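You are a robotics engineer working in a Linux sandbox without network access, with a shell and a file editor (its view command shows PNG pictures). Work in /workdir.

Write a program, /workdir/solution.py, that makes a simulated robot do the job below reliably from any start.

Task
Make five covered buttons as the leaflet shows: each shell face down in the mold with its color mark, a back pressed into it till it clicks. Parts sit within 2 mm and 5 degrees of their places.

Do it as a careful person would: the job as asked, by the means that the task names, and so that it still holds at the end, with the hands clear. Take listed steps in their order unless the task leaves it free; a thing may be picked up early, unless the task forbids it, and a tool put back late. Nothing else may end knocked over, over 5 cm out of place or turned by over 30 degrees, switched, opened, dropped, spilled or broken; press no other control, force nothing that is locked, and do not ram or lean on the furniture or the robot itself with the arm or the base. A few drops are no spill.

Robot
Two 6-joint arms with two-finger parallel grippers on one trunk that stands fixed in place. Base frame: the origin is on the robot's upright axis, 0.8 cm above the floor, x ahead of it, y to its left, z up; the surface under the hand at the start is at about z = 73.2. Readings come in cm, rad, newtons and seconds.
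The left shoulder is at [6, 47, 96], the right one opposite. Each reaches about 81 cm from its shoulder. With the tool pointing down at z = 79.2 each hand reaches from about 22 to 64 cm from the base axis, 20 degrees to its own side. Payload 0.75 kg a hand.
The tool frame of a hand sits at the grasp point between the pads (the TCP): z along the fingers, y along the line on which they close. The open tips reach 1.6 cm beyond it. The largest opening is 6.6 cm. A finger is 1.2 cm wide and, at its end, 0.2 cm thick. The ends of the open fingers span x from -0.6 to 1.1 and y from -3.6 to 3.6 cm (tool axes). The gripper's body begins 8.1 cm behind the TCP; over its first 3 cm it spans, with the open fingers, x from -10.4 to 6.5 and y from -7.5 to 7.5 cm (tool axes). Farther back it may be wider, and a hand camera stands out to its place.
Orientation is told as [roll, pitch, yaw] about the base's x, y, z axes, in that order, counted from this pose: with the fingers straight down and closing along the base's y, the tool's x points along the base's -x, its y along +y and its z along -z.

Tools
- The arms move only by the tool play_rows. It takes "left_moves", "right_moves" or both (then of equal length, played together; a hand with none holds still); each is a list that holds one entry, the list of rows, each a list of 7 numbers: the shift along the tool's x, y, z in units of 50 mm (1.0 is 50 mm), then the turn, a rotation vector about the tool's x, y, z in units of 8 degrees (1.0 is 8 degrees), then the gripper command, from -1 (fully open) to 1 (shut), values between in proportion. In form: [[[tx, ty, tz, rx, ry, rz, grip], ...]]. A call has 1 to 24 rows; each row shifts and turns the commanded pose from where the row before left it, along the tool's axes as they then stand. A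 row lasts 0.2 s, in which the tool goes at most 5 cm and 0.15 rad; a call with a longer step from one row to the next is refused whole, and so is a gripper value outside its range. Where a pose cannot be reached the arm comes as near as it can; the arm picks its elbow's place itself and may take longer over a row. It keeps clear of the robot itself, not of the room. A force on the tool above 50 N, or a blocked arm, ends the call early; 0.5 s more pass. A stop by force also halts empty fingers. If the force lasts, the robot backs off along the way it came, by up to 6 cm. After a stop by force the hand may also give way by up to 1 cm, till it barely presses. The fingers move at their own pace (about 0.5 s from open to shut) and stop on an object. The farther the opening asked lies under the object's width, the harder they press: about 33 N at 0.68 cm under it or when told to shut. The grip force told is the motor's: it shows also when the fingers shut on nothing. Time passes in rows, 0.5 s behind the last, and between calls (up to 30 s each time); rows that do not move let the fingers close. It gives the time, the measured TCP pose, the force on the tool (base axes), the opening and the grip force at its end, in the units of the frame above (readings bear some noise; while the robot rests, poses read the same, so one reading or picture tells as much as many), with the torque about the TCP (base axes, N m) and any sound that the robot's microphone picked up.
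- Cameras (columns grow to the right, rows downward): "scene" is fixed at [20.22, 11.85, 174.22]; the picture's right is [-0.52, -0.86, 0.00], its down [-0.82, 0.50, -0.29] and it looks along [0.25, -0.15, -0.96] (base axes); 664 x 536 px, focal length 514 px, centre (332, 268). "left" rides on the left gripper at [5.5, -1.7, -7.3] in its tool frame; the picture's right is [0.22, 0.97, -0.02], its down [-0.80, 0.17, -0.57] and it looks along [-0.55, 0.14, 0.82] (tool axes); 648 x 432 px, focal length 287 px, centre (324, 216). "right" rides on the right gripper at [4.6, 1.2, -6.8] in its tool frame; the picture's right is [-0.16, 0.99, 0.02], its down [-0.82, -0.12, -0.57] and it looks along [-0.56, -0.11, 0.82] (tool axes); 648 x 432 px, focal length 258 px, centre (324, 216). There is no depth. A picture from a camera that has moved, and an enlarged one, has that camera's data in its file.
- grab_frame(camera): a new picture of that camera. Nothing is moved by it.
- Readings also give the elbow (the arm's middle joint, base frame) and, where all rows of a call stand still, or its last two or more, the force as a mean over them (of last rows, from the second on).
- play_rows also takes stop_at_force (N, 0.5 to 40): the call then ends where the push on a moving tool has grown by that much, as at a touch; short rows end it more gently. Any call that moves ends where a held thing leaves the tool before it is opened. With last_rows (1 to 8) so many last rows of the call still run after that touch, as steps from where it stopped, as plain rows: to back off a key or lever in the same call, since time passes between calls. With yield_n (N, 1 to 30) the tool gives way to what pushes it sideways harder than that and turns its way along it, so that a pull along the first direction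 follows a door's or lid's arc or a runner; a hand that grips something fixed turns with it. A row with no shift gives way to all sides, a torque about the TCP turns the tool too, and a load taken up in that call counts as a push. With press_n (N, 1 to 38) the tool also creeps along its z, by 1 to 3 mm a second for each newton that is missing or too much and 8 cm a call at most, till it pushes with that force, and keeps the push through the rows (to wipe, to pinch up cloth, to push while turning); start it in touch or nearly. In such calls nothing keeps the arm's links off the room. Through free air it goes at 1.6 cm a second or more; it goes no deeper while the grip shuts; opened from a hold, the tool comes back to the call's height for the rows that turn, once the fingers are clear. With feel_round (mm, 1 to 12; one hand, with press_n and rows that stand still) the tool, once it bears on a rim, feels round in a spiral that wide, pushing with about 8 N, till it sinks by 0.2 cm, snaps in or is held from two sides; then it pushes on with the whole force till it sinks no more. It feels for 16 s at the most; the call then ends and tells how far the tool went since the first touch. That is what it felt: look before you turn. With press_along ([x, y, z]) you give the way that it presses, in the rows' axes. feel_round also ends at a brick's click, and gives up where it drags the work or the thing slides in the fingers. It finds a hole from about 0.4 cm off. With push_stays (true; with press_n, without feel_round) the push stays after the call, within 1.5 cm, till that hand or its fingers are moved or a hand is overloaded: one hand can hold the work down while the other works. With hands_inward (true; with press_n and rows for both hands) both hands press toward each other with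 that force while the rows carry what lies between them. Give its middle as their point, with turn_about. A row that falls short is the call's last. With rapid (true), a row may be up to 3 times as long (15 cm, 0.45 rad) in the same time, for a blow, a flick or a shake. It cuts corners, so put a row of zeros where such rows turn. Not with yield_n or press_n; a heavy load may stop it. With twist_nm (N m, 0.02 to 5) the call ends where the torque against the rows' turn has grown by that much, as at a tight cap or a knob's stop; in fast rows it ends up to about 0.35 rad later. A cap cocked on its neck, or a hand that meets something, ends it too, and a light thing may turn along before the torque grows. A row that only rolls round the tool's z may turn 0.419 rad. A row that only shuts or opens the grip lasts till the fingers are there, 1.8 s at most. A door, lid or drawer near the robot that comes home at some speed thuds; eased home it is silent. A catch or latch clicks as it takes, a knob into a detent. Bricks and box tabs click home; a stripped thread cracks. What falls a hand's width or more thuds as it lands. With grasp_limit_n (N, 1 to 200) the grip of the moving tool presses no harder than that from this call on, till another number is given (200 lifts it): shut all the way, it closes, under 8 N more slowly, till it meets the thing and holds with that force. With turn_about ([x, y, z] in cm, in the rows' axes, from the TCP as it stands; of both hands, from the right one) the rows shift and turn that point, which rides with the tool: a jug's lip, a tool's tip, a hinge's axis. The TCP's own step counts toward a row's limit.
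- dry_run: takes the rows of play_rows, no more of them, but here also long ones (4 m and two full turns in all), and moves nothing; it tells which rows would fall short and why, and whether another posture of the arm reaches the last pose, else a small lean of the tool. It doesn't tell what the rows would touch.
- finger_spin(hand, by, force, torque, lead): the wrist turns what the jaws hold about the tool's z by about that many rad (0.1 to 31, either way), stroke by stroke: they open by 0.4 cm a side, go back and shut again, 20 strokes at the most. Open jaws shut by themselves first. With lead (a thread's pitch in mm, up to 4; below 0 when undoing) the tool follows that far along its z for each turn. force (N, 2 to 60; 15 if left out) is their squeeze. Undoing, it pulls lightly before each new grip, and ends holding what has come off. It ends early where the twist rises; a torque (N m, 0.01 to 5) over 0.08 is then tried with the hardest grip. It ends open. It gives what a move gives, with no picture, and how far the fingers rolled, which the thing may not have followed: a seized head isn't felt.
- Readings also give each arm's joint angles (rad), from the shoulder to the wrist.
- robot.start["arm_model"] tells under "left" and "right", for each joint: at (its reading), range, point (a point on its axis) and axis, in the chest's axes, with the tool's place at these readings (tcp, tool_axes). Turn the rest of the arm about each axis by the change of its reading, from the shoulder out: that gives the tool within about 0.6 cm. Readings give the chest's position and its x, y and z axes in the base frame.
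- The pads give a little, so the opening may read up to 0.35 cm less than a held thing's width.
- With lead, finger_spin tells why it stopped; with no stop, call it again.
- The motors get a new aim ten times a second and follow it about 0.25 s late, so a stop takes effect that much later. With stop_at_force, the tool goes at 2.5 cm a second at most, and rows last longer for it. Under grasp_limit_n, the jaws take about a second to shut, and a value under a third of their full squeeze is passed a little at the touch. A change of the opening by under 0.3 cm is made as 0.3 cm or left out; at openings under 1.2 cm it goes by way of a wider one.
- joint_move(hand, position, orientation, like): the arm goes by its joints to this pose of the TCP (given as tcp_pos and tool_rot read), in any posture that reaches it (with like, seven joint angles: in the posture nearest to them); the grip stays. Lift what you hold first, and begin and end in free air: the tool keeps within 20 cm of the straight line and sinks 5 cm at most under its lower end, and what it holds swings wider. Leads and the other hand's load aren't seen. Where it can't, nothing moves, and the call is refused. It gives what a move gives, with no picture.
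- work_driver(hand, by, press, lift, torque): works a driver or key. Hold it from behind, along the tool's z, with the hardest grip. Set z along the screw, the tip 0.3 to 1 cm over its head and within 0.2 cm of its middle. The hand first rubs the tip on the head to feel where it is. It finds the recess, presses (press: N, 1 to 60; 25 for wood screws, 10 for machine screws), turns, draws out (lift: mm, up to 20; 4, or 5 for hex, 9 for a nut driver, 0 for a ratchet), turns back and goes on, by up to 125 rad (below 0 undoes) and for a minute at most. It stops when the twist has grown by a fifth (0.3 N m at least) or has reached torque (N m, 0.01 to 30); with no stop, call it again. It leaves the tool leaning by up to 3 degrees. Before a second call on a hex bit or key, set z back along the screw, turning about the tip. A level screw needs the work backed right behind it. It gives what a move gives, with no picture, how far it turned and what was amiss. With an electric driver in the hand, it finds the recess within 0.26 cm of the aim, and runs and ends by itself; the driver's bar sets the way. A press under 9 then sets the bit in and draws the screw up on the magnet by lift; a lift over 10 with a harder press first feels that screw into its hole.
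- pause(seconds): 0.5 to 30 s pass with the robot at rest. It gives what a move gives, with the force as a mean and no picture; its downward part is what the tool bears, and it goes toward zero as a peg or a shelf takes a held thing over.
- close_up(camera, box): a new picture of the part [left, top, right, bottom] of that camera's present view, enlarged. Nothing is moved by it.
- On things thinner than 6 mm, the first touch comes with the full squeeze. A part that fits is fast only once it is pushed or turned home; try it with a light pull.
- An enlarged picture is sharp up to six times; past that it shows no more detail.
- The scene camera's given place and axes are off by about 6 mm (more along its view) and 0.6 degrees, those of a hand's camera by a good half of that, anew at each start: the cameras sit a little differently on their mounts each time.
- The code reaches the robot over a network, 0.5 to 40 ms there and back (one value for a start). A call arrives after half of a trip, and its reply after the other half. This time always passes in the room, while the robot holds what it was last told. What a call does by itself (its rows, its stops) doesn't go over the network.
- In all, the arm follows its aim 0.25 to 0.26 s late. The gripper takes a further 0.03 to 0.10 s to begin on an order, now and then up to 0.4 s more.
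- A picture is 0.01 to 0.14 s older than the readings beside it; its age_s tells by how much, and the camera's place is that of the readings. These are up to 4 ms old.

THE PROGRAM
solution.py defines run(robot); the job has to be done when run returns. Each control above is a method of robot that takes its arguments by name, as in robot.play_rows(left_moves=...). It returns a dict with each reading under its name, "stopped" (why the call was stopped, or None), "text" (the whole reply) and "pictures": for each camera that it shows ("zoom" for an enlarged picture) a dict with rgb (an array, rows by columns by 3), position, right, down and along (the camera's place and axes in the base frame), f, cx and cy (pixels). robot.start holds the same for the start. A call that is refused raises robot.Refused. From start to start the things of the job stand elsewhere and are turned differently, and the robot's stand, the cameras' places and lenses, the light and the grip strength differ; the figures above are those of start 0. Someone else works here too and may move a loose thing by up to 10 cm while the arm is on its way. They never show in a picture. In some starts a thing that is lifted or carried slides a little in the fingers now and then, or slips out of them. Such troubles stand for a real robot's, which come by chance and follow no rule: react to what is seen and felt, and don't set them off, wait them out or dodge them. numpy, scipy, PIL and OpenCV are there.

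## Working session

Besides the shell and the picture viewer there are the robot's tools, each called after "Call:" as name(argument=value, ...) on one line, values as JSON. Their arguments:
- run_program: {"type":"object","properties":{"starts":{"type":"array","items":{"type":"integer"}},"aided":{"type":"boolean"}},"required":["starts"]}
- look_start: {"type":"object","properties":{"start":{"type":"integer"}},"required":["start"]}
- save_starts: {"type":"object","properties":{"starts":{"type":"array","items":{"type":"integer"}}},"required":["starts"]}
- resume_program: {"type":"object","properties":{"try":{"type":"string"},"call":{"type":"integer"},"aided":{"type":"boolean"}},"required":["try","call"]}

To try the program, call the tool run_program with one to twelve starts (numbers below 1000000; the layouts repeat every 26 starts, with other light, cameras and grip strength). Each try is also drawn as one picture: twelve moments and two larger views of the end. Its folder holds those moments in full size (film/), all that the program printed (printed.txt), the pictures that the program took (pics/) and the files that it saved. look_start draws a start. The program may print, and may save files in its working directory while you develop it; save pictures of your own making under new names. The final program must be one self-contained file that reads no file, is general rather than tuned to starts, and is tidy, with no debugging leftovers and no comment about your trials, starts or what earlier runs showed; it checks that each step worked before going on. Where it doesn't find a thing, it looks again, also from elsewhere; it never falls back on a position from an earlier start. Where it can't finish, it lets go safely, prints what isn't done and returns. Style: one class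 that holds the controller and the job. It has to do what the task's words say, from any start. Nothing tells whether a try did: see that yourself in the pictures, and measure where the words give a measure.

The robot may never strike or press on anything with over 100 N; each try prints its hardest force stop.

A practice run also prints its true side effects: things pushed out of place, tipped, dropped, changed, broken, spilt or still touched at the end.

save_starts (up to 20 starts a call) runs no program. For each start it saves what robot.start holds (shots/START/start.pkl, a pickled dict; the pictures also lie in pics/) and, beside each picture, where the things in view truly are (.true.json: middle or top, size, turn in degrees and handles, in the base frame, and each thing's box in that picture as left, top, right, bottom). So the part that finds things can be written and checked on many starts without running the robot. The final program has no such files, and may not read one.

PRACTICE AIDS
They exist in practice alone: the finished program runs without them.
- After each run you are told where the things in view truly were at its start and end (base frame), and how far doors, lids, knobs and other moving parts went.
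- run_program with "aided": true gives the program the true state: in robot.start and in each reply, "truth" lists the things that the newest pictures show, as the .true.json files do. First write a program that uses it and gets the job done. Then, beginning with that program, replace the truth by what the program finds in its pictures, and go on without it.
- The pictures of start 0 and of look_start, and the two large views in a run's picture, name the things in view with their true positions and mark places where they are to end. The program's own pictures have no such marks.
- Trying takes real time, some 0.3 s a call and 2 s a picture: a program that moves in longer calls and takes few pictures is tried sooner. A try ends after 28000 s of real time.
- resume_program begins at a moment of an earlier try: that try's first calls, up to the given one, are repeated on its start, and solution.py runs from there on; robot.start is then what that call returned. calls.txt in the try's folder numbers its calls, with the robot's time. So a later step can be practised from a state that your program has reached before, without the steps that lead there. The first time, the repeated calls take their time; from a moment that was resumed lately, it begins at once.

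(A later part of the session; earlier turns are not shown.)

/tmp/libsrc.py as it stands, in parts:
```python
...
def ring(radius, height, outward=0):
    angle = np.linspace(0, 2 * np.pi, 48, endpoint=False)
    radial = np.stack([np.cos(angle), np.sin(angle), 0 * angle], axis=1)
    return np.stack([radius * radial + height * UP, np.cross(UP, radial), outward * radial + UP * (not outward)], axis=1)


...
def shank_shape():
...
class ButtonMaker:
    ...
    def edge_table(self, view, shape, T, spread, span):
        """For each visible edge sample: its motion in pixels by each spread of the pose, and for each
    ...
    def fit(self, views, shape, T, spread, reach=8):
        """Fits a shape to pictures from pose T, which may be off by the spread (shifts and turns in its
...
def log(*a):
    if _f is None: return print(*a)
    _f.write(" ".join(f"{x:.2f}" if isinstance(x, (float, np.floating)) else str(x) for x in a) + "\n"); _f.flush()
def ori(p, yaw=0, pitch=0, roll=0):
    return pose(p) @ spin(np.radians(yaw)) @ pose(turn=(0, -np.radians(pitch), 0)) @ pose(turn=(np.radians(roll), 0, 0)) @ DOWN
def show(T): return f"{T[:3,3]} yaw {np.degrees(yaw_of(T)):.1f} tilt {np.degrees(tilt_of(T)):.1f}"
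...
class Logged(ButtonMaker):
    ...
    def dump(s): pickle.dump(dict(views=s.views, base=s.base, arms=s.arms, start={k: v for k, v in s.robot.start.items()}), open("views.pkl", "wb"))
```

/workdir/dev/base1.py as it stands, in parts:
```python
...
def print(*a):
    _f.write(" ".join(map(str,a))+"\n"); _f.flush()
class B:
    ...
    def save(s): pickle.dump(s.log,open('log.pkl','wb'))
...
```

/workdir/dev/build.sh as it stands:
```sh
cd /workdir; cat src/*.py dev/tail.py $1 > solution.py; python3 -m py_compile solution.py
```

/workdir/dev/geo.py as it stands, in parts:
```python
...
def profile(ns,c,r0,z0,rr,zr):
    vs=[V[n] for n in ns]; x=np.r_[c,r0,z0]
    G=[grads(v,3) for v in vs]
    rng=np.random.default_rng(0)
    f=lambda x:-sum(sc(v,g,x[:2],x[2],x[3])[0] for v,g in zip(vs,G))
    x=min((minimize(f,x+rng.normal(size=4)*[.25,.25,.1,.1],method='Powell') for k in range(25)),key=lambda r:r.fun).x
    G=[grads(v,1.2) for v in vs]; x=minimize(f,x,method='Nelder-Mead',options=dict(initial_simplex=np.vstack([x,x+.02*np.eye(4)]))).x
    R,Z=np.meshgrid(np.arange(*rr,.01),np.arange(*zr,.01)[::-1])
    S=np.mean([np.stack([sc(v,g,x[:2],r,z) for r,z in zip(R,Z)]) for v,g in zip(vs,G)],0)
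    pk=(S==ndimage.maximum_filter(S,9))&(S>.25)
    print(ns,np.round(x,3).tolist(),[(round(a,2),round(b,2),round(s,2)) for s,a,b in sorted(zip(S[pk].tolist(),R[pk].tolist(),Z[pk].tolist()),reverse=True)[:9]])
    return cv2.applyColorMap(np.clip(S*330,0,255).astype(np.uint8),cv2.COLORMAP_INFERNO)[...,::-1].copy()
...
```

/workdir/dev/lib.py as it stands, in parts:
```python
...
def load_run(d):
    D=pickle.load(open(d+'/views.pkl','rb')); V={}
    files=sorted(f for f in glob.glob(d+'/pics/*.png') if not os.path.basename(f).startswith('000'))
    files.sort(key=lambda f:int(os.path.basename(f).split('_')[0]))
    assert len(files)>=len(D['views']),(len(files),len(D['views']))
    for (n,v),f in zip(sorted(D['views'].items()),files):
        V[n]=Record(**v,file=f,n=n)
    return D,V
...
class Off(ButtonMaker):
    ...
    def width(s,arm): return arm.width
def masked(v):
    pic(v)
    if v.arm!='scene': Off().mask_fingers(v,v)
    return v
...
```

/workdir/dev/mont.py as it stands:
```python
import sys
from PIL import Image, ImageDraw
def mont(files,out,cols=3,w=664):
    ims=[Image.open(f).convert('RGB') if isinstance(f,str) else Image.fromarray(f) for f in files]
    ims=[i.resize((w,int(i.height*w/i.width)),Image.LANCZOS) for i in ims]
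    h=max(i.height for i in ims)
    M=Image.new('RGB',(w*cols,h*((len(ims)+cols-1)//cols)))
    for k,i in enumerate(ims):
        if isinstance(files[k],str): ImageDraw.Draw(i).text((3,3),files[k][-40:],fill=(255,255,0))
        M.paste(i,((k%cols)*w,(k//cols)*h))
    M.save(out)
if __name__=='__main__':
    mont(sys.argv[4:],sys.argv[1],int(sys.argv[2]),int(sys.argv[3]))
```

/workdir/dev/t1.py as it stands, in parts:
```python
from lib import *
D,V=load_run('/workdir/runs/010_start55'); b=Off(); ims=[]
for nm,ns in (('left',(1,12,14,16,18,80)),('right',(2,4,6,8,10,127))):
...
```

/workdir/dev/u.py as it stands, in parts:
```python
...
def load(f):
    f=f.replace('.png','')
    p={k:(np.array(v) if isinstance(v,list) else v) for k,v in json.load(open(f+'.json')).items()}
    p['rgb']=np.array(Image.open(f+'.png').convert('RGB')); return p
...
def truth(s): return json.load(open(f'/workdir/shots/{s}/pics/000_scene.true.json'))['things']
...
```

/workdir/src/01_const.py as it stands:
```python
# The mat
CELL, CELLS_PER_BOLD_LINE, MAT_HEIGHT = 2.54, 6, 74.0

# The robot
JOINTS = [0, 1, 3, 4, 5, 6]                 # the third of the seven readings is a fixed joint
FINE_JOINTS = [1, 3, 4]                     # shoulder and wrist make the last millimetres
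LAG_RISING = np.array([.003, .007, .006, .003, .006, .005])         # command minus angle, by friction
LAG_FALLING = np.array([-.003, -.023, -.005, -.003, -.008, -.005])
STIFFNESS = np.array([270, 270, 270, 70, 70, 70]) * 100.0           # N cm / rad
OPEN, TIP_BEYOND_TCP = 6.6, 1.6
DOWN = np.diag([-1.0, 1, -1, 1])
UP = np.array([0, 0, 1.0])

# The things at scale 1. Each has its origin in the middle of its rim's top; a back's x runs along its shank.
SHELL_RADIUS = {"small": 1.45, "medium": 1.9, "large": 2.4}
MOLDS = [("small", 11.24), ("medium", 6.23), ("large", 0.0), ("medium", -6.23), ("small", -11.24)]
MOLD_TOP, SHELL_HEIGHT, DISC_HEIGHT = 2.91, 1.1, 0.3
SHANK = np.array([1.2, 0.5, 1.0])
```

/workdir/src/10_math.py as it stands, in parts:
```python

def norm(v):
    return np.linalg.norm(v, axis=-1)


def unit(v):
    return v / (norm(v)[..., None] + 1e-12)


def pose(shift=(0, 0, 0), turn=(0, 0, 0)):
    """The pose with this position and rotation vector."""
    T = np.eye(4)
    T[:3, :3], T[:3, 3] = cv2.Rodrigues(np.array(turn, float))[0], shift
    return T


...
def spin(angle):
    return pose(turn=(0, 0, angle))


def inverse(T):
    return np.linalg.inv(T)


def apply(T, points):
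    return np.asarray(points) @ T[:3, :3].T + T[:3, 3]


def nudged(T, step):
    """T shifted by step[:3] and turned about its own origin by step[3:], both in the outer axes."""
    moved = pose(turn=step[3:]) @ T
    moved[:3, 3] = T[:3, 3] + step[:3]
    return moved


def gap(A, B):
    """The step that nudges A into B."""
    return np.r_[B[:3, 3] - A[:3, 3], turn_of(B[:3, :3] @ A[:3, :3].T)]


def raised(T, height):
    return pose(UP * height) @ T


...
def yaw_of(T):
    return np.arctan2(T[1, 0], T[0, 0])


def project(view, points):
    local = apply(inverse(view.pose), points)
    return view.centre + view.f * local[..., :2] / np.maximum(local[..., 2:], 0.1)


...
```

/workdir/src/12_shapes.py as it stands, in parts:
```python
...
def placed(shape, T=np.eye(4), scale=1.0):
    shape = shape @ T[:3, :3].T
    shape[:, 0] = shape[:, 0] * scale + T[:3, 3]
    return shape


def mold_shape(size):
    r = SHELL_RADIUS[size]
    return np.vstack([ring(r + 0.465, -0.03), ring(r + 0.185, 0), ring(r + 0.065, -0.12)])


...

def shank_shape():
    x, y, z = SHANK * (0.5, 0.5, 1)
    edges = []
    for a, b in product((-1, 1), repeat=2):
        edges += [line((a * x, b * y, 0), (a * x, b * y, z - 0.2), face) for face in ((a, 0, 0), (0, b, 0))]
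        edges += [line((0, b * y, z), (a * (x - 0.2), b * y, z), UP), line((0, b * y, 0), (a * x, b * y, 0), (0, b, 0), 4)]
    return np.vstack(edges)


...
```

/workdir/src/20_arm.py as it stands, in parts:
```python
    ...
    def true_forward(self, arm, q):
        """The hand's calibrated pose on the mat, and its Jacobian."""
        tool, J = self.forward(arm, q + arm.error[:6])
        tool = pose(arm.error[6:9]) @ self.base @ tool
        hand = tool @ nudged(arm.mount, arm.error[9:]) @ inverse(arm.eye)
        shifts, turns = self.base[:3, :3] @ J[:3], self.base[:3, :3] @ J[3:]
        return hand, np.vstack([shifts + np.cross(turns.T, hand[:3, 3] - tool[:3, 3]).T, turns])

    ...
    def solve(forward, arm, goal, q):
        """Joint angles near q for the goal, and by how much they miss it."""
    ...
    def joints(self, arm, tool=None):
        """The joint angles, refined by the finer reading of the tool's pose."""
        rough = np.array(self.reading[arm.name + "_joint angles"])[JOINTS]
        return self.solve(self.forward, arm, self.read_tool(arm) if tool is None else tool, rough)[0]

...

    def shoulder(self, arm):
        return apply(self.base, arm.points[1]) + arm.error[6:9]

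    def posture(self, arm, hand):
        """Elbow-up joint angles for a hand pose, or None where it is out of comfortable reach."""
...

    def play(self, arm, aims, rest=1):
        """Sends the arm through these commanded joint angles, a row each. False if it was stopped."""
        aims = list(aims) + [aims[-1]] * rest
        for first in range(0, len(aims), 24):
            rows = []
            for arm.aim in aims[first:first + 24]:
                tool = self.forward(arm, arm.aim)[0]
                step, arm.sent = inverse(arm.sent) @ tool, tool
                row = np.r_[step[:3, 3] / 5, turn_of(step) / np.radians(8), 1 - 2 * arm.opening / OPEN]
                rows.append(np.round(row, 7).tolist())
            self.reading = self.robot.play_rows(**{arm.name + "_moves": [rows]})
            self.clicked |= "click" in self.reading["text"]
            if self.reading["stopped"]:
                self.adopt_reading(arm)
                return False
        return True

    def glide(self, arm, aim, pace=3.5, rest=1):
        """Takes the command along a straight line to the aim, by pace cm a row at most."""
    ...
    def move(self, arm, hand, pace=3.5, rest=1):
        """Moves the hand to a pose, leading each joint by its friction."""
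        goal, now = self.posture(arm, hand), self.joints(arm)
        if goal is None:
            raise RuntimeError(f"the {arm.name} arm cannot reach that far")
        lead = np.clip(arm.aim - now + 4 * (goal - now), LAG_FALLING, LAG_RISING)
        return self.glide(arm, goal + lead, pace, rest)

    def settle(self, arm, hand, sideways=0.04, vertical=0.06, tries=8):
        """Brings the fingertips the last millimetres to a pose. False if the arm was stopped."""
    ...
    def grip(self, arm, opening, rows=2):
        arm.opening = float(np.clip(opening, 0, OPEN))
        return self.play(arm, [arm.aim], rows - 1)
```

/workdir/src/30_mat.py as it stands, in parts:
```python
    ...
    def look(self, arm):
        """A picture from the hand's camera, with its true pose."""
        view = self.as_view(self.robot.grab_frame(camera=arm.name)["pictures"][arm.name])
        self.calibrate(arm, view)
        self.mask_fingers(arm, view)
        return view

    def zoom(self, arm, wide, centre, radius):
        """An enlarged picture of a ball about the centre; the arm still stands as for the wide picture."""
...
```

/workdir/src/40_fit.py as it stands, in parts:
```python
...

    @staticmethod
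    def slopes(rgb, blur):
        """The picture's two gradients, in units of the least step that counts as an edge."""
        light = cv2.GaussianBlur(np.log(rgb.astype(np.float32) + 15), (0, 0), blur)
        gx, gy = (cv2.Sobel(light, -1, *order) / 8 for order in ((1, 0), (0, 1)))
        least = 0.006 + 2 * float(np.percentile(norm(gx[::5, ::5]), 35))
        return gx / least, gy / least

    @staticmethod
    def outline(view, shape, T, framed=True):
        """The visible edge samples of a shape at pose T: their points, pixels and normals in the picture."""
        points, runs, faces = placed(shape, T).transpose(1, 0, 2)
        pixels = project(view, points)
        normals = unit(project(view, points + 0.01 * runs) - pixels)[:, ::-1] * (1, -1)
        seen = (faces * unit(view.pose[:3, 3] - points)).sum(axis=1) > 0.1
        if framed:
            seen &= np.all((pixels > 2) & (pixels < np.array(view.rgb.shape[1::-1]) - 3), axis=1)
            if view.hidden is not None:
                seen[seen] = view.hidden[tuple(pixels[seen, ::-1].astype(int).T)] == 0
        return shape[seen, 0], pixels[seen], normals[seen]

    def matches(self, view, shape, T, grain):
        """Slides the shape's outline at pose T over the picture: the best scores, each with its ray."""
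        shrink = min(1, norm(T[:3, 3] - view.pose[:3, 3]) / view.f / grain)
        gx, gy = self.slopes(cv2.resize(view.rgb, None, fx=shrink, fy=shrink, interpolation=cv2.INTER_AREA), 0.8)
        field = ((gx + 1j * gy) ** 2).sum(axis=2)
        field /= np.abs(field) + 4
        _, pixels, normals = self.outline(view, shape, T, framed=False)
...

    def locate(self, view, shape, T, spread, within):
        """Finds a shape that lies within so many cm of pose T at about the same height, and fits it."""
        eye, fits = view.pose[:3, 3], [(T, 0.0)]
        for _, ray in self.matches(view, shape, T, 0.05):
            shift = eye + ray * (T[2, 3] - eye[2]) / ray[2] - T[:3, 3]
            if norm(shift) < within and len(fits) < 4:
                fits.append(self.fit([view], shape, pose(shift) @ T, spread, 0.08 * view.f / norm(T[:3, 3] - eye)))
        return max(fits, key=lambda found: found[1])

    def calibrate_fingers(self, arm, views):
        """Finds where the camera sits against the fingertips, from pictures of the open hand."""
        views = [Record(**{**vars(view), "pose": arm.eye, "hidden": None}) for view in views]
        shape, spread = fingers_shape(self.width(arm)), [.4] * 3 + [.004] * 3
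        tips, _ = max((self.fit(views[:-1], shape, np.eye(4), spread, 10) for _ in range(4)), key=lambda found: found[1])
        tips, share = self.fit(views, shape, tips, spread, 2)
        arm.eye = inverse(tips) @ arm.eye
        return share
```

View /workdir/v/a.png

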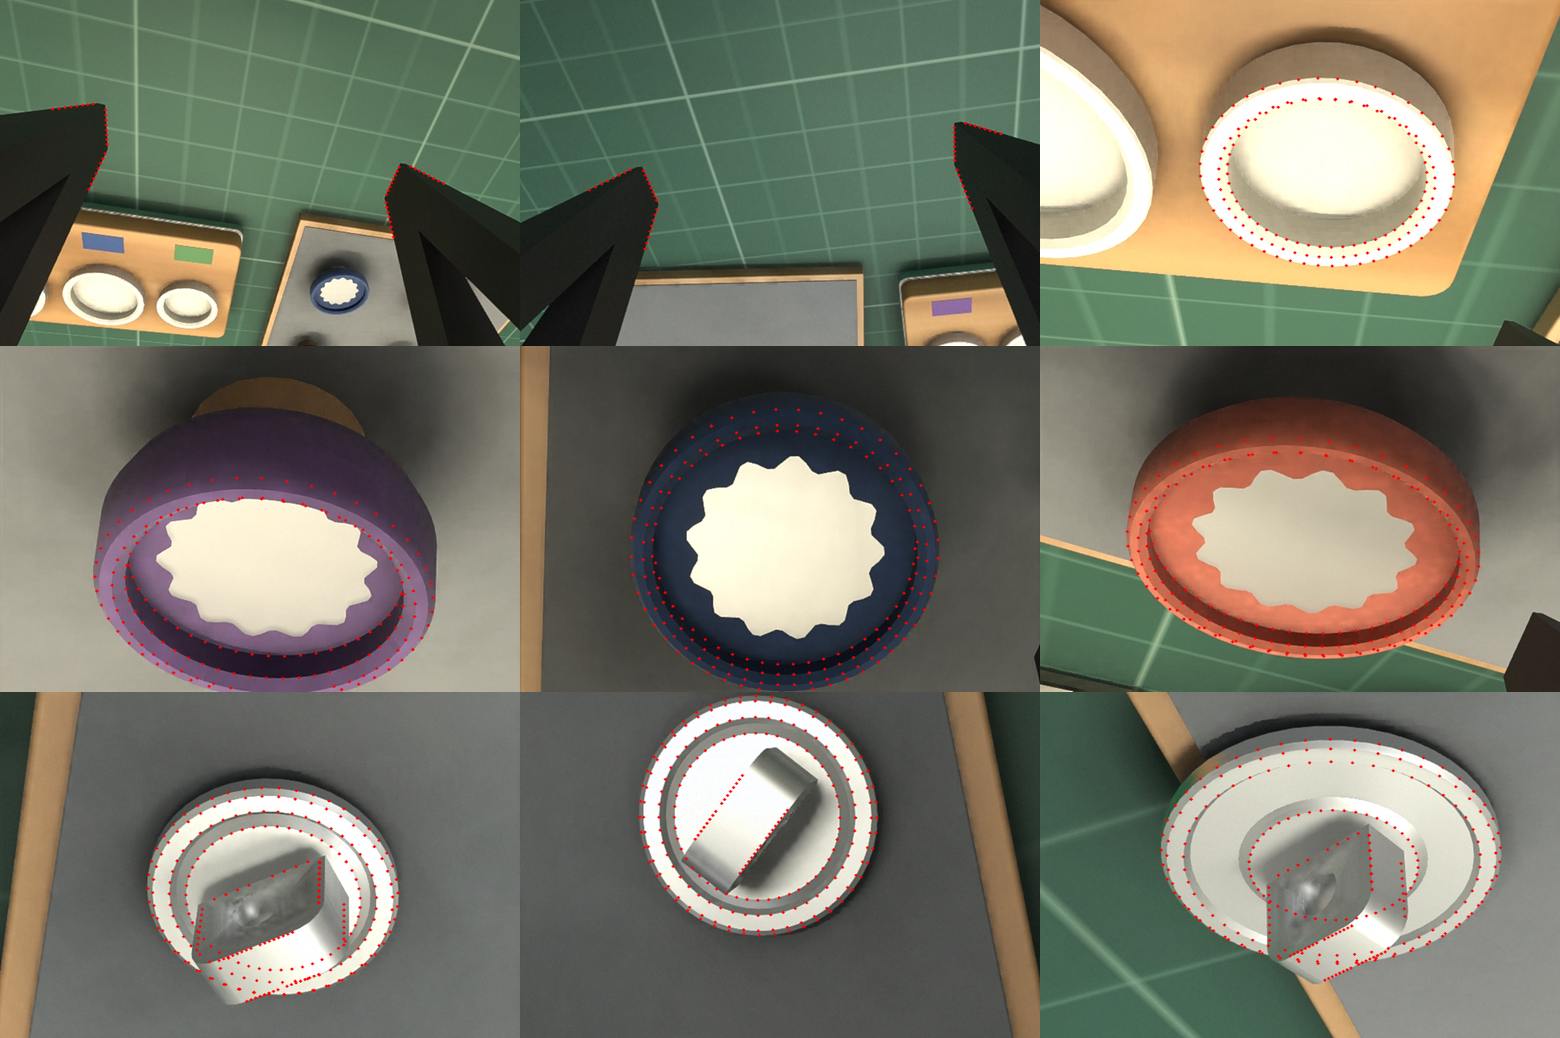

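```bash
cd /workdir/dev && cat > t2.py <<'E'
from lib import *
import lib
D,V=load_run('/workdir/runs/010_start55'); b=Off(); ims=[]
def resid(vs,S,T):
    out=[];w=[]
    for v in vs:
        J,p,s=b.edge_table(v,S,T,np.ones(6),8); out.append(p[:,8]); w.append(s[:,8])
    p,s=np.concatenate(out),np.concatenate(w); return (s/(1+(p/1.2)**2)).mean()
from scipy.optimize import minimize
def opt(f,x0,st=.02): 
    r=minimize(lambda x:-f(x),x0,method='Nelder-Mead',options=dict(initial_simplex=np.vstack([x0,np.array(x0)+st*np.eye(len(x0))]),xatol=1e-3,fatol=1e-3)); return np.round(np.r_[r.x,-r.fun],3).tolist()
for ns,c,sh,size in [((50,53,56),(53.22,13.12,2.74),shell_shape,'small'),((60,63,66),(45.44,13.1,2.74),shell_shape,'medium'),((70,73,76),(60.6,16.1,2.75),shell_shape,'large'),
  ((94,97,101),(54.58,-41.49,1.28),disc_shape,'small'),((105,108,112),(48.42,-42.06,1.28),disc_shape,'medium'),((116,119,123),(61.2,-39.21,1.29),disc_shape,'large')]:
    vs=[masked(V[n]) for n in ns]; T,s=b.fit(vs,sh(size),pose(c),[.1,.1,.1,1e-4,1e-4,1e-4],3); print(show(T),s); R=SHELL_RADIUS[size]
    for v in vs:
        U,_=b.fit([v],sh(size),T,[.05,.05,1e-4,1e-4,1e-4,1e-4],3); v.pose=T@inverse(U)@v.pose
    if sh is shell_shape:
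        print([opt(lambda x:resid(vs,ring(R+x[0],x[1],o),T),[r,z]) for r,z,o in ((0,-.06,0),(-.05,0,0),(-.15,0,0),(-.25,-.1,0),(-.25,-.35,-1))])
        for v in vs[::2]:
            A,r=np.meshgrid(np.radians(np.arange(0,360,.5)),np.arange(.8,.4,-.004)*R); p=project(v,apply(T,np.stack([r*np.cos(A),r*np.sin(A),0*r-.35],-1))); ims.append(cv2.remap(v.rgb,p.astype(np.float32),None,1))
    else:
        print([opt(lambda x:resid(vs,ring(R-.3+x[0],x[1],o),T),[r,z]) for r,z,o in ((0,-.06,0),(-.05,0,0),(-.2,0,0),(-.26,-.06,0),(0,-.22,1))],[opt(lambda x:resid(vs,ring(*x),T),x) for x in ([.8,0],[.9,-.07])])
        def f(x): lib.SHANK[:]=x[:3]; return resid(vs,shank_shape(),T@spin(x[3]))
        print('shank',opt(f,[1.3,.57,1.02,np.radians(dict(small=124,medium=109,large=134)[size])],.03))
mont(ims,'/workdir/v/b.png',2,720); mont([V[50].rgb,V[56].rgb,V[70].rgb],'/workdir/v/c.png',3,480)
Image.fromarray(np.vstack([np.array(Image.open(f'/workdir/v/{k}.png')) for k in 'bc'])).save('/workdir/v/a.png')
E
python3 t2.py
```

```text
[53.19 13.12  2.78] yaw 0.0 tilt 0.0 0.41712415222795224
[[-0.002, -0.036, 0.572], [-0.054, 0.013, 0.68], [-0.16, 0.017, 0.731], [-0.26, -0.088, 0.772], [-0.258, -0.349, 0.873]]
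[45.45 13.09  2.74] yaw -0.0 tilt 0.0 0.6871702699374066
[[0.013, -0.083, 0.619], [-0.043, 0.0, 0.762], [-0.152, 0.009, 0.792], [-0.253, -0.099, 0.869], [-0.256, -0.348, 0.844]]
[60.6  16.1   2.75] yaw -0.0 tilt 0.0 0.6923959111062974
[[0.02, -0.095, 0.637], [-0.043, 0.01, 0.713], [-0.149, 0.004, 0.823], [-0.251, -0.099, 0.874], [-0.255, -0.35, 0.913]]
[ 54.6  -41.49   1.38] yaw -0.0 tilt 0.0 0.4118900525192559
[[0.005, -0.049, 0.623], [-0.047, -0.001, 0.687], [-0.203, -0.002, 0.676], [-0.258, -0.054, 0.547], [0.004, -0.207, 0.596]] [[0.799, -0.004, 0.552], [0.892, -0.054, 0.547]]
shank [1.338, 0.601, 1.064, 2.158, 0.289]
[ 48.42 -42.05   1.27] yaw -0.0 tilt 0.0 0.48999261581436315
[[0.011, -0.042, 0.829], [-0.041, 0.004, 0.884], [-0.197, 0.001, 0.847], [-0.254, -0.054, 0.821], [0.004, -0.214, 0.953]] [[0.803, 0.003, 0.67], [0.9, -0.06, 0.73]]
shank [1.304, 0.509, 1.001, 1.89, 0.765]
[ 61.18 -39.2    1.31] yaw 0.0 tilt 0.0 0.6058622998151221
[[0.006, -0.047, 0.766], [-0.042, 0.003, 0.913], [-0.199, 0.001, 0.877], [-0.256, -0.055, 0.825], [0.003, -0.213, 0.993]] [[0.802, 0.002, 0.728], [0.899, -0.059, 0.766]]
shank [1.307, 0.508, 1.001, 2.35, 0.755]
```

View /workdir/v/a.png

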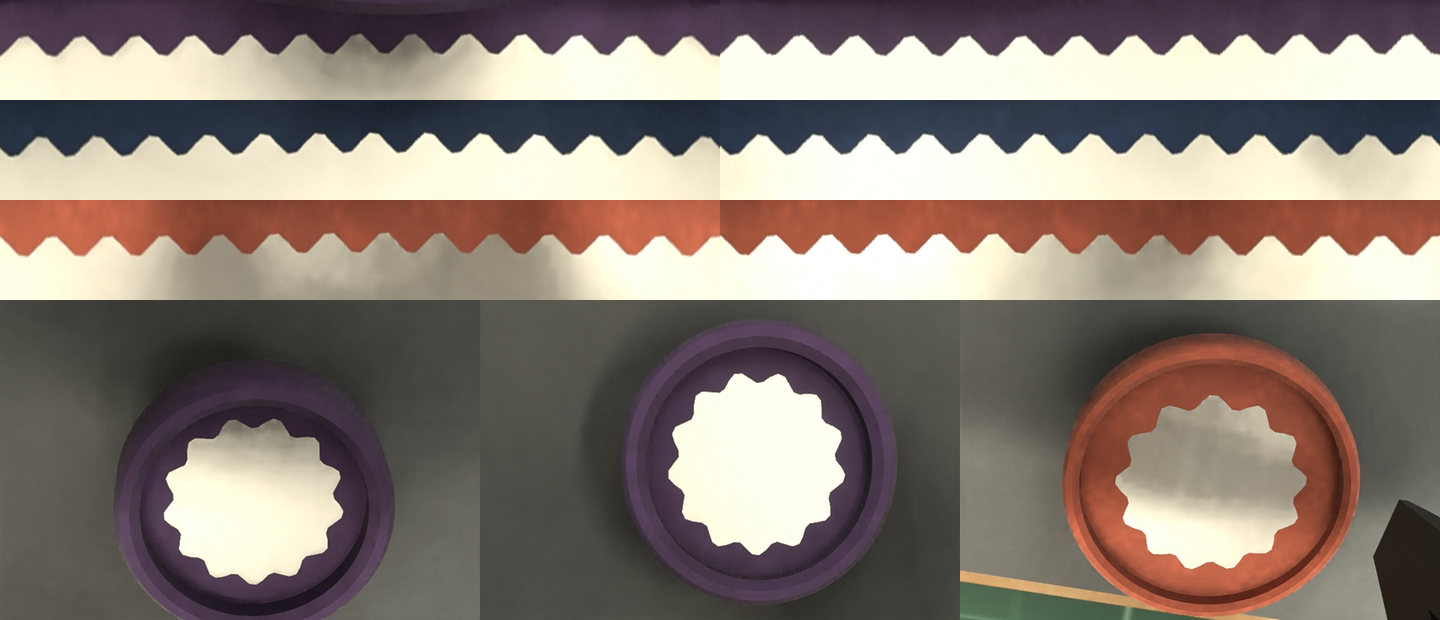

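```bash
cd /workdir/dev && python3 - <<'E'
from lib import *
D,V=load_run('/workdir/runs/010_start55')
for a in D['arms']:
    print(a.name,a.zero,'\n',a.limits.T,'\n',a.axes,'\n',a.points,a.tool[:3,3],a.error)
print(D['start']['truth'][0],D['start']['truth'][6],D['start']['truth'][9]); print(D['base'])
E
cat > /tmp/e.py <<'E'
import pickle,numpy as np
np.set_printoptions(precision=1,suppress=True,linewidth=200)
for s in range(26):
    import json
    T=json.load(open(f'/workdir/shots/{s}/pics/000_scene.true.json'))['things']
    def g(n): return [t for t in T if n in t['name']]
    P=lambda l:' '.join(f"{t['centre'][0]:.0f},{t['centre'][1]:.0f}" for t in l)
    print(s,P(g('block')),'|',P(g('button shell')),'|',P(g('button back')))
E
python3 /tmp/e.py
```

```text
left [0.89 0.18 1.42 0.   1.55 0.88] 
 [[-3.05 -1.82  0.03 -3.05 -1.83 -3.05]
 [ 3.05  1.22  3.11  3.05  2.2   3.05]] 
 [[ 0.    0.   -1.  ]
 [ 0.78  0.63  0.  ]
 [ 0.78  0.63  0.  ]
 [-0.63  0.78  0.03]
 [ 0.78  0.63 -0.  ]
 [ 0.01 -0.01  1.  ]] 
 [[  5.99  47.01  91.19]
 [  5.99  47.01  96.  ]
 [ 13.16  38.2  124.4 ]
 [ 25.77  22.69 123.77]
 [ 32.08  14.94 123.46]
 [ 31.96  15.04 112.98]] [ 31.85  15.13 103.48] [-0.    0.    0.   -0.02 -0.01  0.02 -0.2  -0.21  0.87 -0.01  0.17 -0.12  0.01 -0.   -0.  ]
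right [ 0.89  0.19  1.41 -0.    1.55  0.89] 
 [[-3.05 -1.82  0.03 -3.05 -1.83 -3.05]
 [ 3.05  1.22  3.11  3.05  2.2   3.05]] 
 [[ 0.    0.    1.  ]
 [-0.78  0.63  0.  ]
 [-0.78  0.63  0.  ]
 [ 0.63  0.78 -0.03]
 [-0.78  0.63 -0.  ]
 [-0.01 -0.01 -1.  ]] 
 [[  5.99 -46.99  91.2 ]
 [  5.99 -46.99  96.  ]
 [ 13.2  -38.08 124.36]
 [ 25.77 -22.54 123.74]
 [ 32.06 -14.77 123.43]
 [ 31.97 -14.89 112.95]] [ 31.89 -15.   103.46] [ 0.01  0.    0.01 -0.02 -0.05  0.02 -0.19  0.13  1.04  0.08 -0.44  0.17 -0.   -0.    0.  ]
{'name': 'mold block', 'centre': [44.3, 3.9, 74.6], 'size': [28.2, 9.0, 2.9], 'yaw': -82.0, 'tilt': 0, 'foot_top_z': [73.1, 76.0]} {'name': 'small button back', 'centre': [66.2, -17.0, 74.7], 'size': [2.3, 2.3, 1.3], 'yaw': -67.0, 'tilt': 0, 'foot_top_z': [74.0, 75.4]} {'name': 'medium button back', 'centre': [41.9, -31.8, 74.5], 'size': [3.2, 3.2, 1.3], 'yaw': 123.0, 'tilt': 39, 'foot_top_z': [72.7, 76.4]}
[[  0.99   0.13   0.     2.5 ]
 [ -0.13   0.99   0.    -5.65]
 [  0.     0.     1.   -74.  ]
 [  0.     0.     0.     1.  ]]
0 46,4 | 45,33 38,23 54,30 36,31 47,25 | 65,-28 62,-24 44,-16 46,-29 54,-30
1 49,-3 | 60,24 49,17 67,17 51,25 58,16 | 37,-33 41,-36 56,-38 40,-21 40,-25
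2 49,2 | 58,29 49,22 66,23 50,30 57,21 | 56,-35 38,-28 61,-25 43,-33 53,-28
3 44,4 | 46,33 40,24 54,29 39,32 47,25 | 66,-17 50,-30 62,-26 42,-32 56,-29
4 46,7 | 45,36 39,26 54,33 37,34 47,28 | 50,-23 47,-16 64,-26 45,-27 59,-22
5 45,7 | 44,36 38,26 53,34 36,34 46,28 | 64,-23 57,-26 65,-13 43,-19 44,-26
6 47,-2 | 52,26 43,18 60,22 43,26 52,18 | 43,-33 57,-36 61,-25 53,-38 45,-40
7 54,0 | 59,29 51,20 67,24 50,28 59,20 | 56,-33 75,-29 50,-36 49,-27 47,-20
8 48,-7 | 60,19 50,13 67,12 52,21 58,11 | 31,-39 38,-33 57,-35 38,-44 48,-42
9 50,-8 | 58,19 49,13 67,14 50,20 58,12 | 57,-43 42,-43 47,-44 45,-30 40,-29
10 45,-11 | 49,18 41,9 58,13 41,18 50,10 | 50,-44 43,-46 61,-34 56,-46 38,-28
11 46,1 | 49,30 42,21 57,26 41,29 50,22 | 40,-34 48,-33 55,-32 42,-18 64,-29
12 49,5 | 57,33 48,25 64,28 48,33 56,25 | 47,-33 42,-23 62,-24 41,-28 54,-32
13 48,1 | 50,30 43,21 58,26 42,29 51,22 | 49,-33 59,-34 65,-20 43,-19 71,-24
14 44,-4 | 48,25 40,17 57,22 39,24 49,18 | 59,-37 45,-35 62,-25 43,-26 57,-33
15 55,4 | 59,33 51,24 68,29 50,33 60,25 | 48,-14 54,-29 66,-30 56,-16 53,-26
16 53,-1 | 60,27 51,20 68,22 52,28 60,20 | 43,-24 54,-38 65,-25 49,-21 63,-36
17 47,1 | 50,30 42,21 59,26 42,29 51,22 | 45,-33 67,-14 58,-31 46,-20 43,-25
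18 48,-11 | 61,15 51,9 67,8 53,17 58,7 | 37,-33 49,-32 40,-45 37,-29 43,-46
19 44,8 | 45,37 38,28 53,34 37,36 46,29 | 51,-24 52,-11 59,-21 42,-14 66,-13
20 47,0 | 55,28 46,21 63,23 47,29 54,20 | 42,-28 47,-34 53,-35 38,-32 40,-21
21 56,-3 | 57,26 51,16 66,22 50,24 59,17 | 56,-28 73,-37 56,-36 65,-39 56,-20
22 44,6 | 49,35 42,27 57,30 41,34 49,27 | 44,-28 54,-29 37,-15 61,-25 40,-28
23 46,3 | 52,32 44,23 60,26 44,32 52,23 | 46,-30 52,-18 61,-32 42,-18 41,-33
24 46,-8 | 49,21 42,12 57,17 41,20 50,13 | 55,-41 65,-37 42,-42 40,-32 40,-25
25 46,2 | 47,31 40,21 55,27 39,29 48,23 | 44,-35 52,-33 66,-29 50,-22 41,-16
```

```bash
cd /workdir && python3 - <<'E'
import re
def sub(f,a,b):
    s=open(f).read(); assert a in s,(f,a); open(f,'w').write(s.replace(a,b))
def between(f,a,b,new):
    s=open(f).read(); i=s.index(a); j=s.index(b,i); open(f,'w').write(s[:i]+new+s[j:])
open('dev/ed.py','w').write('''def sub(f,a,b):
    f='/workdir/'+f; s=open(f).read(); assert s.count(a)==1,(f,a,s.count(a)); open(f,'w').write(s.replace(a,b))
def between(f,a,b,new):
    f='/workdir/'+f; s=open(f).read(); i=s.index(a); j=s.index(b,i+1) if b else len(s); open(f,'w').write(s[:i]+new+s[j:])
''')
between('src/01_const.py','MOLDS =','\nSHANK','''MOLDS = [("small", 11.2), ("medium", 6.2), ("large", 0.0), ("medium", -6.2), ("small", -11.2)]
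MOLD_TOP, MOLD_DEPTH, SHELL_HEIGHT, SHELL_DEPTH, DISC_HEIGHT = 2.9, 0.6, 1.1, 0.35, 0.3''')
sub('src/01_const.py','[1.2, 0.5, 1.0]','[1.3, 0.5, 1.0]')
between('src/12_shapes.py','def mold_shape','def shank_shape','''def mold_rings(radius):
    return np.vstack([ring(radius + 0.456, -0.03), ring(radius + 0.178, 0), ring(radius + 0.058, -0.12)])


def shell_rings(radius):
    return np.vstack([ring(radius, -0.07), ring(radius - 0.16, 0), ring(radius - 0.26, -0.1),
                      ring(radius - 0.26, -SHELL_DEPTH, -1)])


def back_rings(radius):
    return np.vstack([ring(radius, -0.05), ring(radius - 0.05, 0), ring(radius - 0.205, 0), ring(0.8, 0),
                      ring(radius, -0.215, 1)])


def pleats_shape(radius):
    """The wavy edge of the cloth that is tucked into a shell."""
    angle = (np.arange(26)[:, None] + [-0.2, -0.07, 0.07, 0.2]).reshape(-1, 1) * np.pi / 13
    radial = np.hstack([np.cos(angle), np.sin(angle), 0 * angle])
    share = 0.62 + 0.04 * np.sin(13 * angle)
    run = unit(share * np.cross(UP, radial) + 0.52 * np.cos(13 * angle) * radial)
    return np.stack(np.broadcast_arrays(radius * share * radial - SHELL_DEPTH * UP, run, UP), axis=1)


''')
between('src/20_arm.py','    def shoulder','    def play','''    @staticmethod
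    def angles(arm, tools):
        """The angles between the links, with the elbow up, for any array of tool poses."""
        upper, fore, hand = norm(np.diff(np.vstack([arm.points[[1, 2, 4]], arm.tool[:3, 3]]), axis=0))
        closing, pointing, tcp = np.moveaxis(tools[..., :3, 1:], -1, 0)
        out = tcp - hand * pointing - arm.points[1]
        span, bearing = norm(out), np.arctan2(out[..., 1], out[..., 0])
        slope = np.arcsin(out[..., 2] / span)
        rise, fall = (np.arccos(np.clip((a * a + span * span - b * b) / (2 * a * span), -1, 1))
                      for a, b in ((upper, fore), (fore, upper)))
        ahead = unit(out * (1, 1, 0))
        forearm = ahead * np.cos(slope - fall)[..., None] + UP * np.sin(slope - fall)[..., None]
        hinge = unit(np.cross(forearm, pointing))
        return np.stack([-arm.side * bearing, -slope - rise, rise + fall,
                         -arm.side * angle_about(forearm, np.cross(UP, ahead), hinge),
                         angle_about(hinge, forearm, pointing),
                         -arm.side * angle_about(pointing, hinge, closing)], axis=-1)

    def postures(self, arm, hands):
        """Joint angles for any array of hand poses, and by how much they stay within their ranges."""
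        tools = inverse(pose(arm.error[6:9]) @ self.base) @ hands @ arm.eye @ inverse(nudged(arm.mount, arm.error[9:]))
        angles = self.angles(arm, tools) - arm.error[:6]
        q = angles + arm.zero - self.angles(arm, arm.tool)
        room = np.minimum(q - arm.limits[:, 0], arm.limits[:, 1] - q).min(axis=-1)
        return q, np.minimum.reduce([room, angles[..., 2] - 0.2, q[..., 4] - 0.25])

''')
sub('src/20_arm.py','''        goal, now = self.posture(arm, hand), self.joints(arm)
        if goal is None:
            raise RuntimeError(f"the {arm.name} arm cannot reach that far")
''','''        goal, room = self.postures(arm, hand)
        if room < 0:
            raise Mishap(f"the {arm.name} arm cannot reach that far")
        goal, now = self.solve(self.true_forward, arm, hand, goal)[0], self.joints(arm)
''')
sub('src/10_math.py','def project(','''def angle_about(axis, a, b):
    return np.arctan2((np.cross(a, b) * axis).sum(axis=-1), (a * b).sum(axis=-1))


def project(''')
sub('src/10_math.py','def norm(v)','''class Mishap(Exception):
    """A step did not work out."""


def norm(v)''')
between('src/40_fit.py','    def locate','    def calibrate_fingers','''    def locate(self, view, part, T, spread, within):
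        """Finds a part that lies within so many cm of pose T, turned anyhow about its axis."""
        eye, fits = view.pose[:3, 3], [(T, 0.0)]
        shifts = [eye + ray * (T[2, 3] - eye[2]) / ray[2] - T[:3, 3] for _, ray in self.matches(view, part.rings, T, 0.05)]
        reach = 0.07 * view.f / norm(T[:3, 3] - eye)
        for shift in [shift for shift in shifts if norm(shift) < within][:3]:
            fits += [self.fit([view], part.shape, pose(shift) @ T @ spin(turn), [*spread, part.turns[1]], reach)
                     for turn in part.turns]
        return max(fits, key=lambda found: found[1])

''')
E
cat > src/50_plan.py <<'E'

    # ------------------------------------------------------------------ choosing a grasp

    def make_part(self, kind, size):
        r = SHELL_RADIUS[size]
        if kind == "shell":
            rings = np.vstack([shell_rings(r), ring(0.62 * r, -SHELL_DEPTH)])
            shape = np.vstack([shell_rings(r), pleats_shape(r)])
            turns, foot, top = np.arange(3) * 2 * np.pi / 39, SHELL_HEIGHT, 0
        else:
            r -= 0.3
            rings, shape = back_rings(r), np.vstack([back_rings(r), shank_shape()])
            turns, foot, top = np.arange(10) * np.pi / 10, DISC_HEIGHT, SHANK[2]
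        return Record(kind=kind, size=size, pose=None, turns=turns, rings=placed(rings, scale=self.scale),
                      shape=placed(shape, scale=self.scale), radius=r * self.scale, foot=foot * self.scale,
                      top=top * self.scale)

    def grasps(self, part):
        """Ways to hold a part: the hand's pose in the part's frame, the width held, and a cost."""
        found = []
        for pitch in np.radians(np.arange(-35, 51, 5)):
            lean, dip = pose(turn=(0, -pitch, 0)) @ DOWN, 0.5 * abs(np.sin(pitch))
            cost = ((pitch - 0.1) / 0.6) ** 2
            if part.kind == "shell":
                held = pose((-0.3 * np.sin(pitch), 0, dip - 0.5 * self.scale)) @ lean
                found += [(spin(turn) @ held, 2 * part.radius, cost) for turn in np.arange(24) * np.pi / 12]
            else:
                held = raised(lean, dip + 0.25 - 0.2 * dip)
                found += [(spin(k * np.pi / 2) @ held, SHANK[1 - k % 2] * self.scale, cost + k % 2) for k in range(4)]
        return map(np.array, zip(*found))

    def strain(self, arm, hands):
        """How awkward each hand pose is for the arm; infinite where it is out of reach."""
        q, room = self.postures(arm, hands)
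        cost = (np.maximum(0.3 - room, 0) / 0.15) ** 2 + (q[..., 3] / 1.5) ** 2 + (q[..., 5] / 3) ** 2
        return np.where(room > 0.04, cost, np.inf)

    def plan(self, part, goals, arms):
        best = Record(cost=np.inf)
        grasps, widths, costs = self.grasps(part)
        for arm in arms:
            total = costs + self.strain(arm, part.pose @ grasps) + self.strain(arm, np.array(goals)[:, None] @ grasps)
            goal, grasp = np.unravel_index(total.argmin(), total.shape)
            if total.min() < best.cost:
                best = Record(cost=total.min(), arm=arm, grasp=grasps[grasp], width=widths[grasp], goal=goal)
        return best
E
cat > dev/exp4.py <<'E'
FLAT=[.3,.3,.3,.005,.005]
class X(Logged):
    def tr(b,name,i=0):
        t=[t for t in b.robot.truth if name in t['name']][i]; return t
    def st(b,a,tag):
        r=b.reading; log(tag,b.robot.n,b.hand(a)[:3,3],'w',b.width(a),'gf',r[a.name+'_gripper_force'],'F',r.get(a.name+'_mean force',r[a.name+'_contact_force']))
    def sight(b,a,p,T,spread=FLAT,within=1.2,v=None):
        z=b.zoom(a,v or b.look(a),T[:3,3],p.radius+.8); U,s=b.locate(z,p,T,spread,within); log('sight',z.n,p.kind,show(U),s,'moved',gap(T,U)[:3]); return U
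    def pick(b,p,goals,arms):
        pl=b.plan(p,goals,arms); a=pl.arm; log('plan',a.name,pl.cost,show(p.pose@pl.grasp@DOWN),show(goals[pl.goal]@pl.grasp@DOWN),pl.width)
        a.opening=min(OPEN,pl.width+1.6); b.move(a,raised(p.pose@pl.grasp,6)); b.move(a,raised(p.pose@pl.grasp,2.5))
        U=b.sight(a,p,p.pose)
        d=yaw_of(inverse(U)@p.pose); p.pose=U@spin(d if p.kind=='shell' else np.round(d/np.pi)*np.pi)
        H=p.pose@pl.grasp; b.move(a,raised(H,.6)); b.settle(a,raised(H,.6),.1,.1); b.look(a); b.settle(a,H,.07,.06); log('at',gap(H,b.hand(a)))
        b.st(a,'open'); b.grip(a,0,4); b.st(a,'shut'); b.sight(a,p,p.pose,[.2,.2,.2,.1,.1])
        b.move(a,raised(H,4)); E=b.hand(a)@inverse(pl.grasp); U=b.sight(a,p,E,[.2,.2,.2,.1,.1]); d=yaw_of(inverse(U)@E); U=U@spin(d if p.kind=='shell' else np.round(d/np.pi)*np.pi)
        pl.held=inverse(U)@b.hand(a); log('held',gap(pl.grasp,pl.held)); return pl
    def blk(b,a):
        v=b.look(a); T,s=b.fit([v],b.bshape,b.block,[.4,.4,.1,1e-4,1e-4,.03],8); log('block',v.n,show(T),s,gap(b.block,T)[:3]); b.block=T; return v
    def level(b,pl,goal):
        G=pl.grasp.copy(); G[:3,3]=pl.held[:3,3]; return goal@G
def setup(robot):
    b=X(robot); L,R=b.arms; b.B=B=lambda *p: apply(b.base,(p[0],p[1],74+p[2]))
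    for a in (R,L):
        vs=[b.look(a)]
        for p,y,pi in [((32,20,24),0,-10),((38,30,20),-70,-20),((40,25,15),30,10),((30,22,14),-45,0)]:
            b.move(a,ori(B(p[0],p[1]*a.side,p[2]),y*a.side,pi)); vs.append(b.look(a))
        e=a.eye; log('fingers',b.calibrate_fingers(a,vs+[b.zoom(a,vs[-1],b.hand(a)[:3,3],4.2)]),gap(e,a.eye))
        a.park=ori(B(24,46*a.side,18)); b.move(a,a.park)
    b.robot.grab_frame(camera='scene'); b.views[b.robot.n]=dict(arm='scene')
    t=b.tr('block'); b.zt=t['foot_top_z'][0]; b.scale=t['size'][0]/28.08
    b.block=raised(b.base@pose(t['centre'][:2]+[74])@spin(np.radians(t['yaw']+90))@pose((1.25,0,0)),2.9*b.scale)
    b.bshape=placed(np.vstack([placed(mold_rings(SHELL_RADIUS[s]),pose((0,y,0))) for s,y in MOLDS]),scale=b.scale)
    b.T0=b.robot.truth
    return b
def part(b,kind,size,i):
    p=b.make_part(kind,size); t=b.T0[i]; p.pose=raised(b.base@pose(t['centre'])@spin(np.radians(t['yaw'])),74-b.zt+(.55 if kind=='shell' else -.35)); log('truth',t,show(p.pose)); return p
def run(robot):
    b=setup(robot); L,R=b.arms; B=b.B
    try:
        spins=[spin(k*np.pi/12) for k in range(24)]; seat=pose((0,11.2*b.scale,.5*b.scale))
        s=part(b,'shell','small',1); pl=b.pick(s,[b.block@seat@k for k in spins],[L]); a=L
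        H=lambda: b.level(pl,b.block@seat@spins[pl.goal])
        b.move(a,raised(H(),4)); b.blk(a); b.move(a,raised(H(),1.2)); b.blk(a); b.settle(a,raised(H(),.7),.07,.1)
        b.settle(a,raised(H(),.1),.1,.08,4); b.st(a,'down'); log(gap(H(),b.hand(a))); b.sight(a,s,b.block@seat,[.2,.2,.2,.1,.1])
        b.grip(a,pl.width+.8,3); b.move(a,raised(H(),3)); v=b.blk(a); s.pose=b.sight(a,s,b.block@seat,[.2,.2,.2,.05,.05],v=v); log('in mold',gap(b.block@seat,s.pose)[:3],b.robot.truth[:2])
        b.move(a,raised(H(),6)); b.move(L,L.park)
        k=part(b,'back','small',10); stage=pose(B(31,0,.3)); pl=b.pick(k,[stage@spin(np.pi/2),stage@spin(-np.pi/2)],[R]); a=R
        G=stage@spin(np.pi/2*(1-2*pl.goal)); Hs=b.level(pl,G); b.move(a,raised(b.hand(a),2)); b.move(a,raised(Hs,6)); b.move(a,raised(Hs,1)); b.look(a); b.settle(a,raised(Hs,.03),.3,.05); b.st(a,'down'); b.grip(a,2,3); b.move(a,raised(Hs,3)); k.pose=b.sight(a,k,G)
        b.move(a,raised(Hs,7)); b.move(R,R.park); a=L
        seat=pose((0,11.2*b.scale,.45*b.scale)); spins=[spin(np.radians(x)) for x in (-45,135)]
        pl=b.pick(k,[b.block@seat@x for x in spins],[L]); b.move(a,raised(b.hand(a),2))
        b.move(a,raised(H(),3)); b.blk(a); b.move(a,raised(H(),1.)); b.blk(a); b.settle(a,raised(H(),.5),.05,.1,12); log(gap(H(),b.hand(a)))
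        b.settle(a,raised(H(),.2),.1,.08,2); b.st(a,'down'); log(gap(H(),b.hand(a))); b.sight(a,k,b.hand(a)@inverse(pl.held),[.2,.2,.2,.1,.1])
        q0=a.aim.copy(); J=b.true_forward(a,b.joints(a))[1]
        for F in range(3,46,3):
            b.play(a,[q0-J[2]*F/STIFFNESS],2); b.st(a,F)
            if b.clicked: log(b.reading['text'][-300:]); break
        b.sight(a,k,b.block@seat,[.2,.2,.2,.1,.1])
        b.glide(a,q0,.5,2); b.st(a,'eased'); b.grip(a,2,3); b.move(a,raised(H(),3)); v=b.blk(a); k.pose=b.sight(a,k,b.block@seat,[.2,.2,.2,.05,.05],v=v); log('in shell',gap(b.block@seat,k.pose)[:3])
        b.move(a,raised(H(),6)); b.move(L,L.park)
    except Exception: log(traceback.format_exc())
    b.dump()
E
sh dev/build.sh dev/exp4.py; cd dev; python3 - <<'E'
from lib import *
D,V=load_run('/workdir/runs/010_start55'); b=Off(); b.base=D['base']
for a in D['arms']:
    for q in ([.5,.6,1.2,.5,1.,-1.],[-.2,.9,.8,-1,.7,2.]):
        print(b.postures(a,b.true_forward(a,np.array(q))[0]))
    print(b.postures(a,ori(apply(b.base,(24,46*a.side,92)))))
E
```

```text
(array([ 0.5,  0.6,  1.2,  0.5,  1. , -1. ]), np.float64(0.6217292357614008))
(array([-0.2,  0.9,  0.8, -1. ,  0.7,  2. ]), np.float64(0.321247624358738))
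(array([ 0.06, -0.49,  2.5 ,  0.02,  1.15,  0.17]), np.float64(0.609774223508762))
(array([ 0.5,  0.6,  1.2,  0.5,  1. , -1. ]), np.float64(0.6215844775569438))
(array([-0.2,  0.9,  0.8, -1. ,  0.7,  2. ]), np.float64(0.3211887391465704))
(array([ 0.06, -0.49,  2.49,  0.02,  1.19, -0.09]), np.float64(0.6200397589101865))
```

Call:
run_program(starts=[55], aided=true)

```text
start 55: the program ran to its end; ended at 152 s after 165 calls; force stops 0; side effects: none; picture: runs/012_start55/film.png
truly, at the start (base frame, cm): mold block middle [44.3, 3.9, 74.6], turned -82.0 degrees; button shell middle [46.4, 32.6, 75.3], turned -82.0 degrees; button shell middle [39.7, 24.2, 75.3], turned -82.0 degrees; button shell middle [54.3, 29.1, 75.3], turned -82.0 degrees; button shell middle [38.7, 31.6, 75.3], turned -82.0 degrees; button shell middle [47.4, 25.2, 75.3], turned -82.0 degrees; small button back middle [66.2, -17.0, 74.7], turned -67.0 degrees; medium button back middle [49.9, -30.1, 74.7], turned 116.0 degrees; large button back middle [62.2, -25.6, 74.7], turned -38.0 degrees; medium button back middle [41.9, -31.8, 74.5], turned 123.0 degrees; small button back middle [55.9, -28.7, 74.7], turned 131.0 degrees; shell board middle [46.3, 30.9, 73.9], turned -82.0 degrees; backs board middle [53.9, -21.8, 73.6], turned -89.0 degrees
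truly, at the end (base frame, cm): mold block middle [44.3, 3.9, 74.6], turned -82.0 degrees; button shell middle [43.6, 15.1, 75.9], turned -100.0 degrees; button shell middle [39.7, 24.2, 75.3], turned -82.0 degrees; button shell middle [54.3, 29.1, 75.3], turned -82.0 degrees; button shell middle [38.7, 31.6, 75.3], turned -82.0 degrees; button shell middle [47.4, 25.2, 75.3], turned -82.0 degrees; small button back middle [66.2, -17.0, 74.7], turned -67.0 degrees; medium button back middle [49.9, -30.1, 74.7], turned 116.0 degrees; large button back middle [62.2, -25.6, 74.7], turned -38.0 degrees; medium button back middle [41.9, -31.8, 74.5], turned 123.0 degrees; small button back middle [43.6, 15.1, 76.7], turned -38.0 degrees; folded yellow t-shirt middle [41.0, 59.5, 76.2], turned -81.0 degrees; folded yellow t-shirt middle [41.9, 60.0, 74.1], turned -84.0 degrees; shell board middle [46.3, 30.9, 73.9], turned -82.0 degrees; backs board middle [53.9, -21.8, 73.6], turned -89.0 degrees
```

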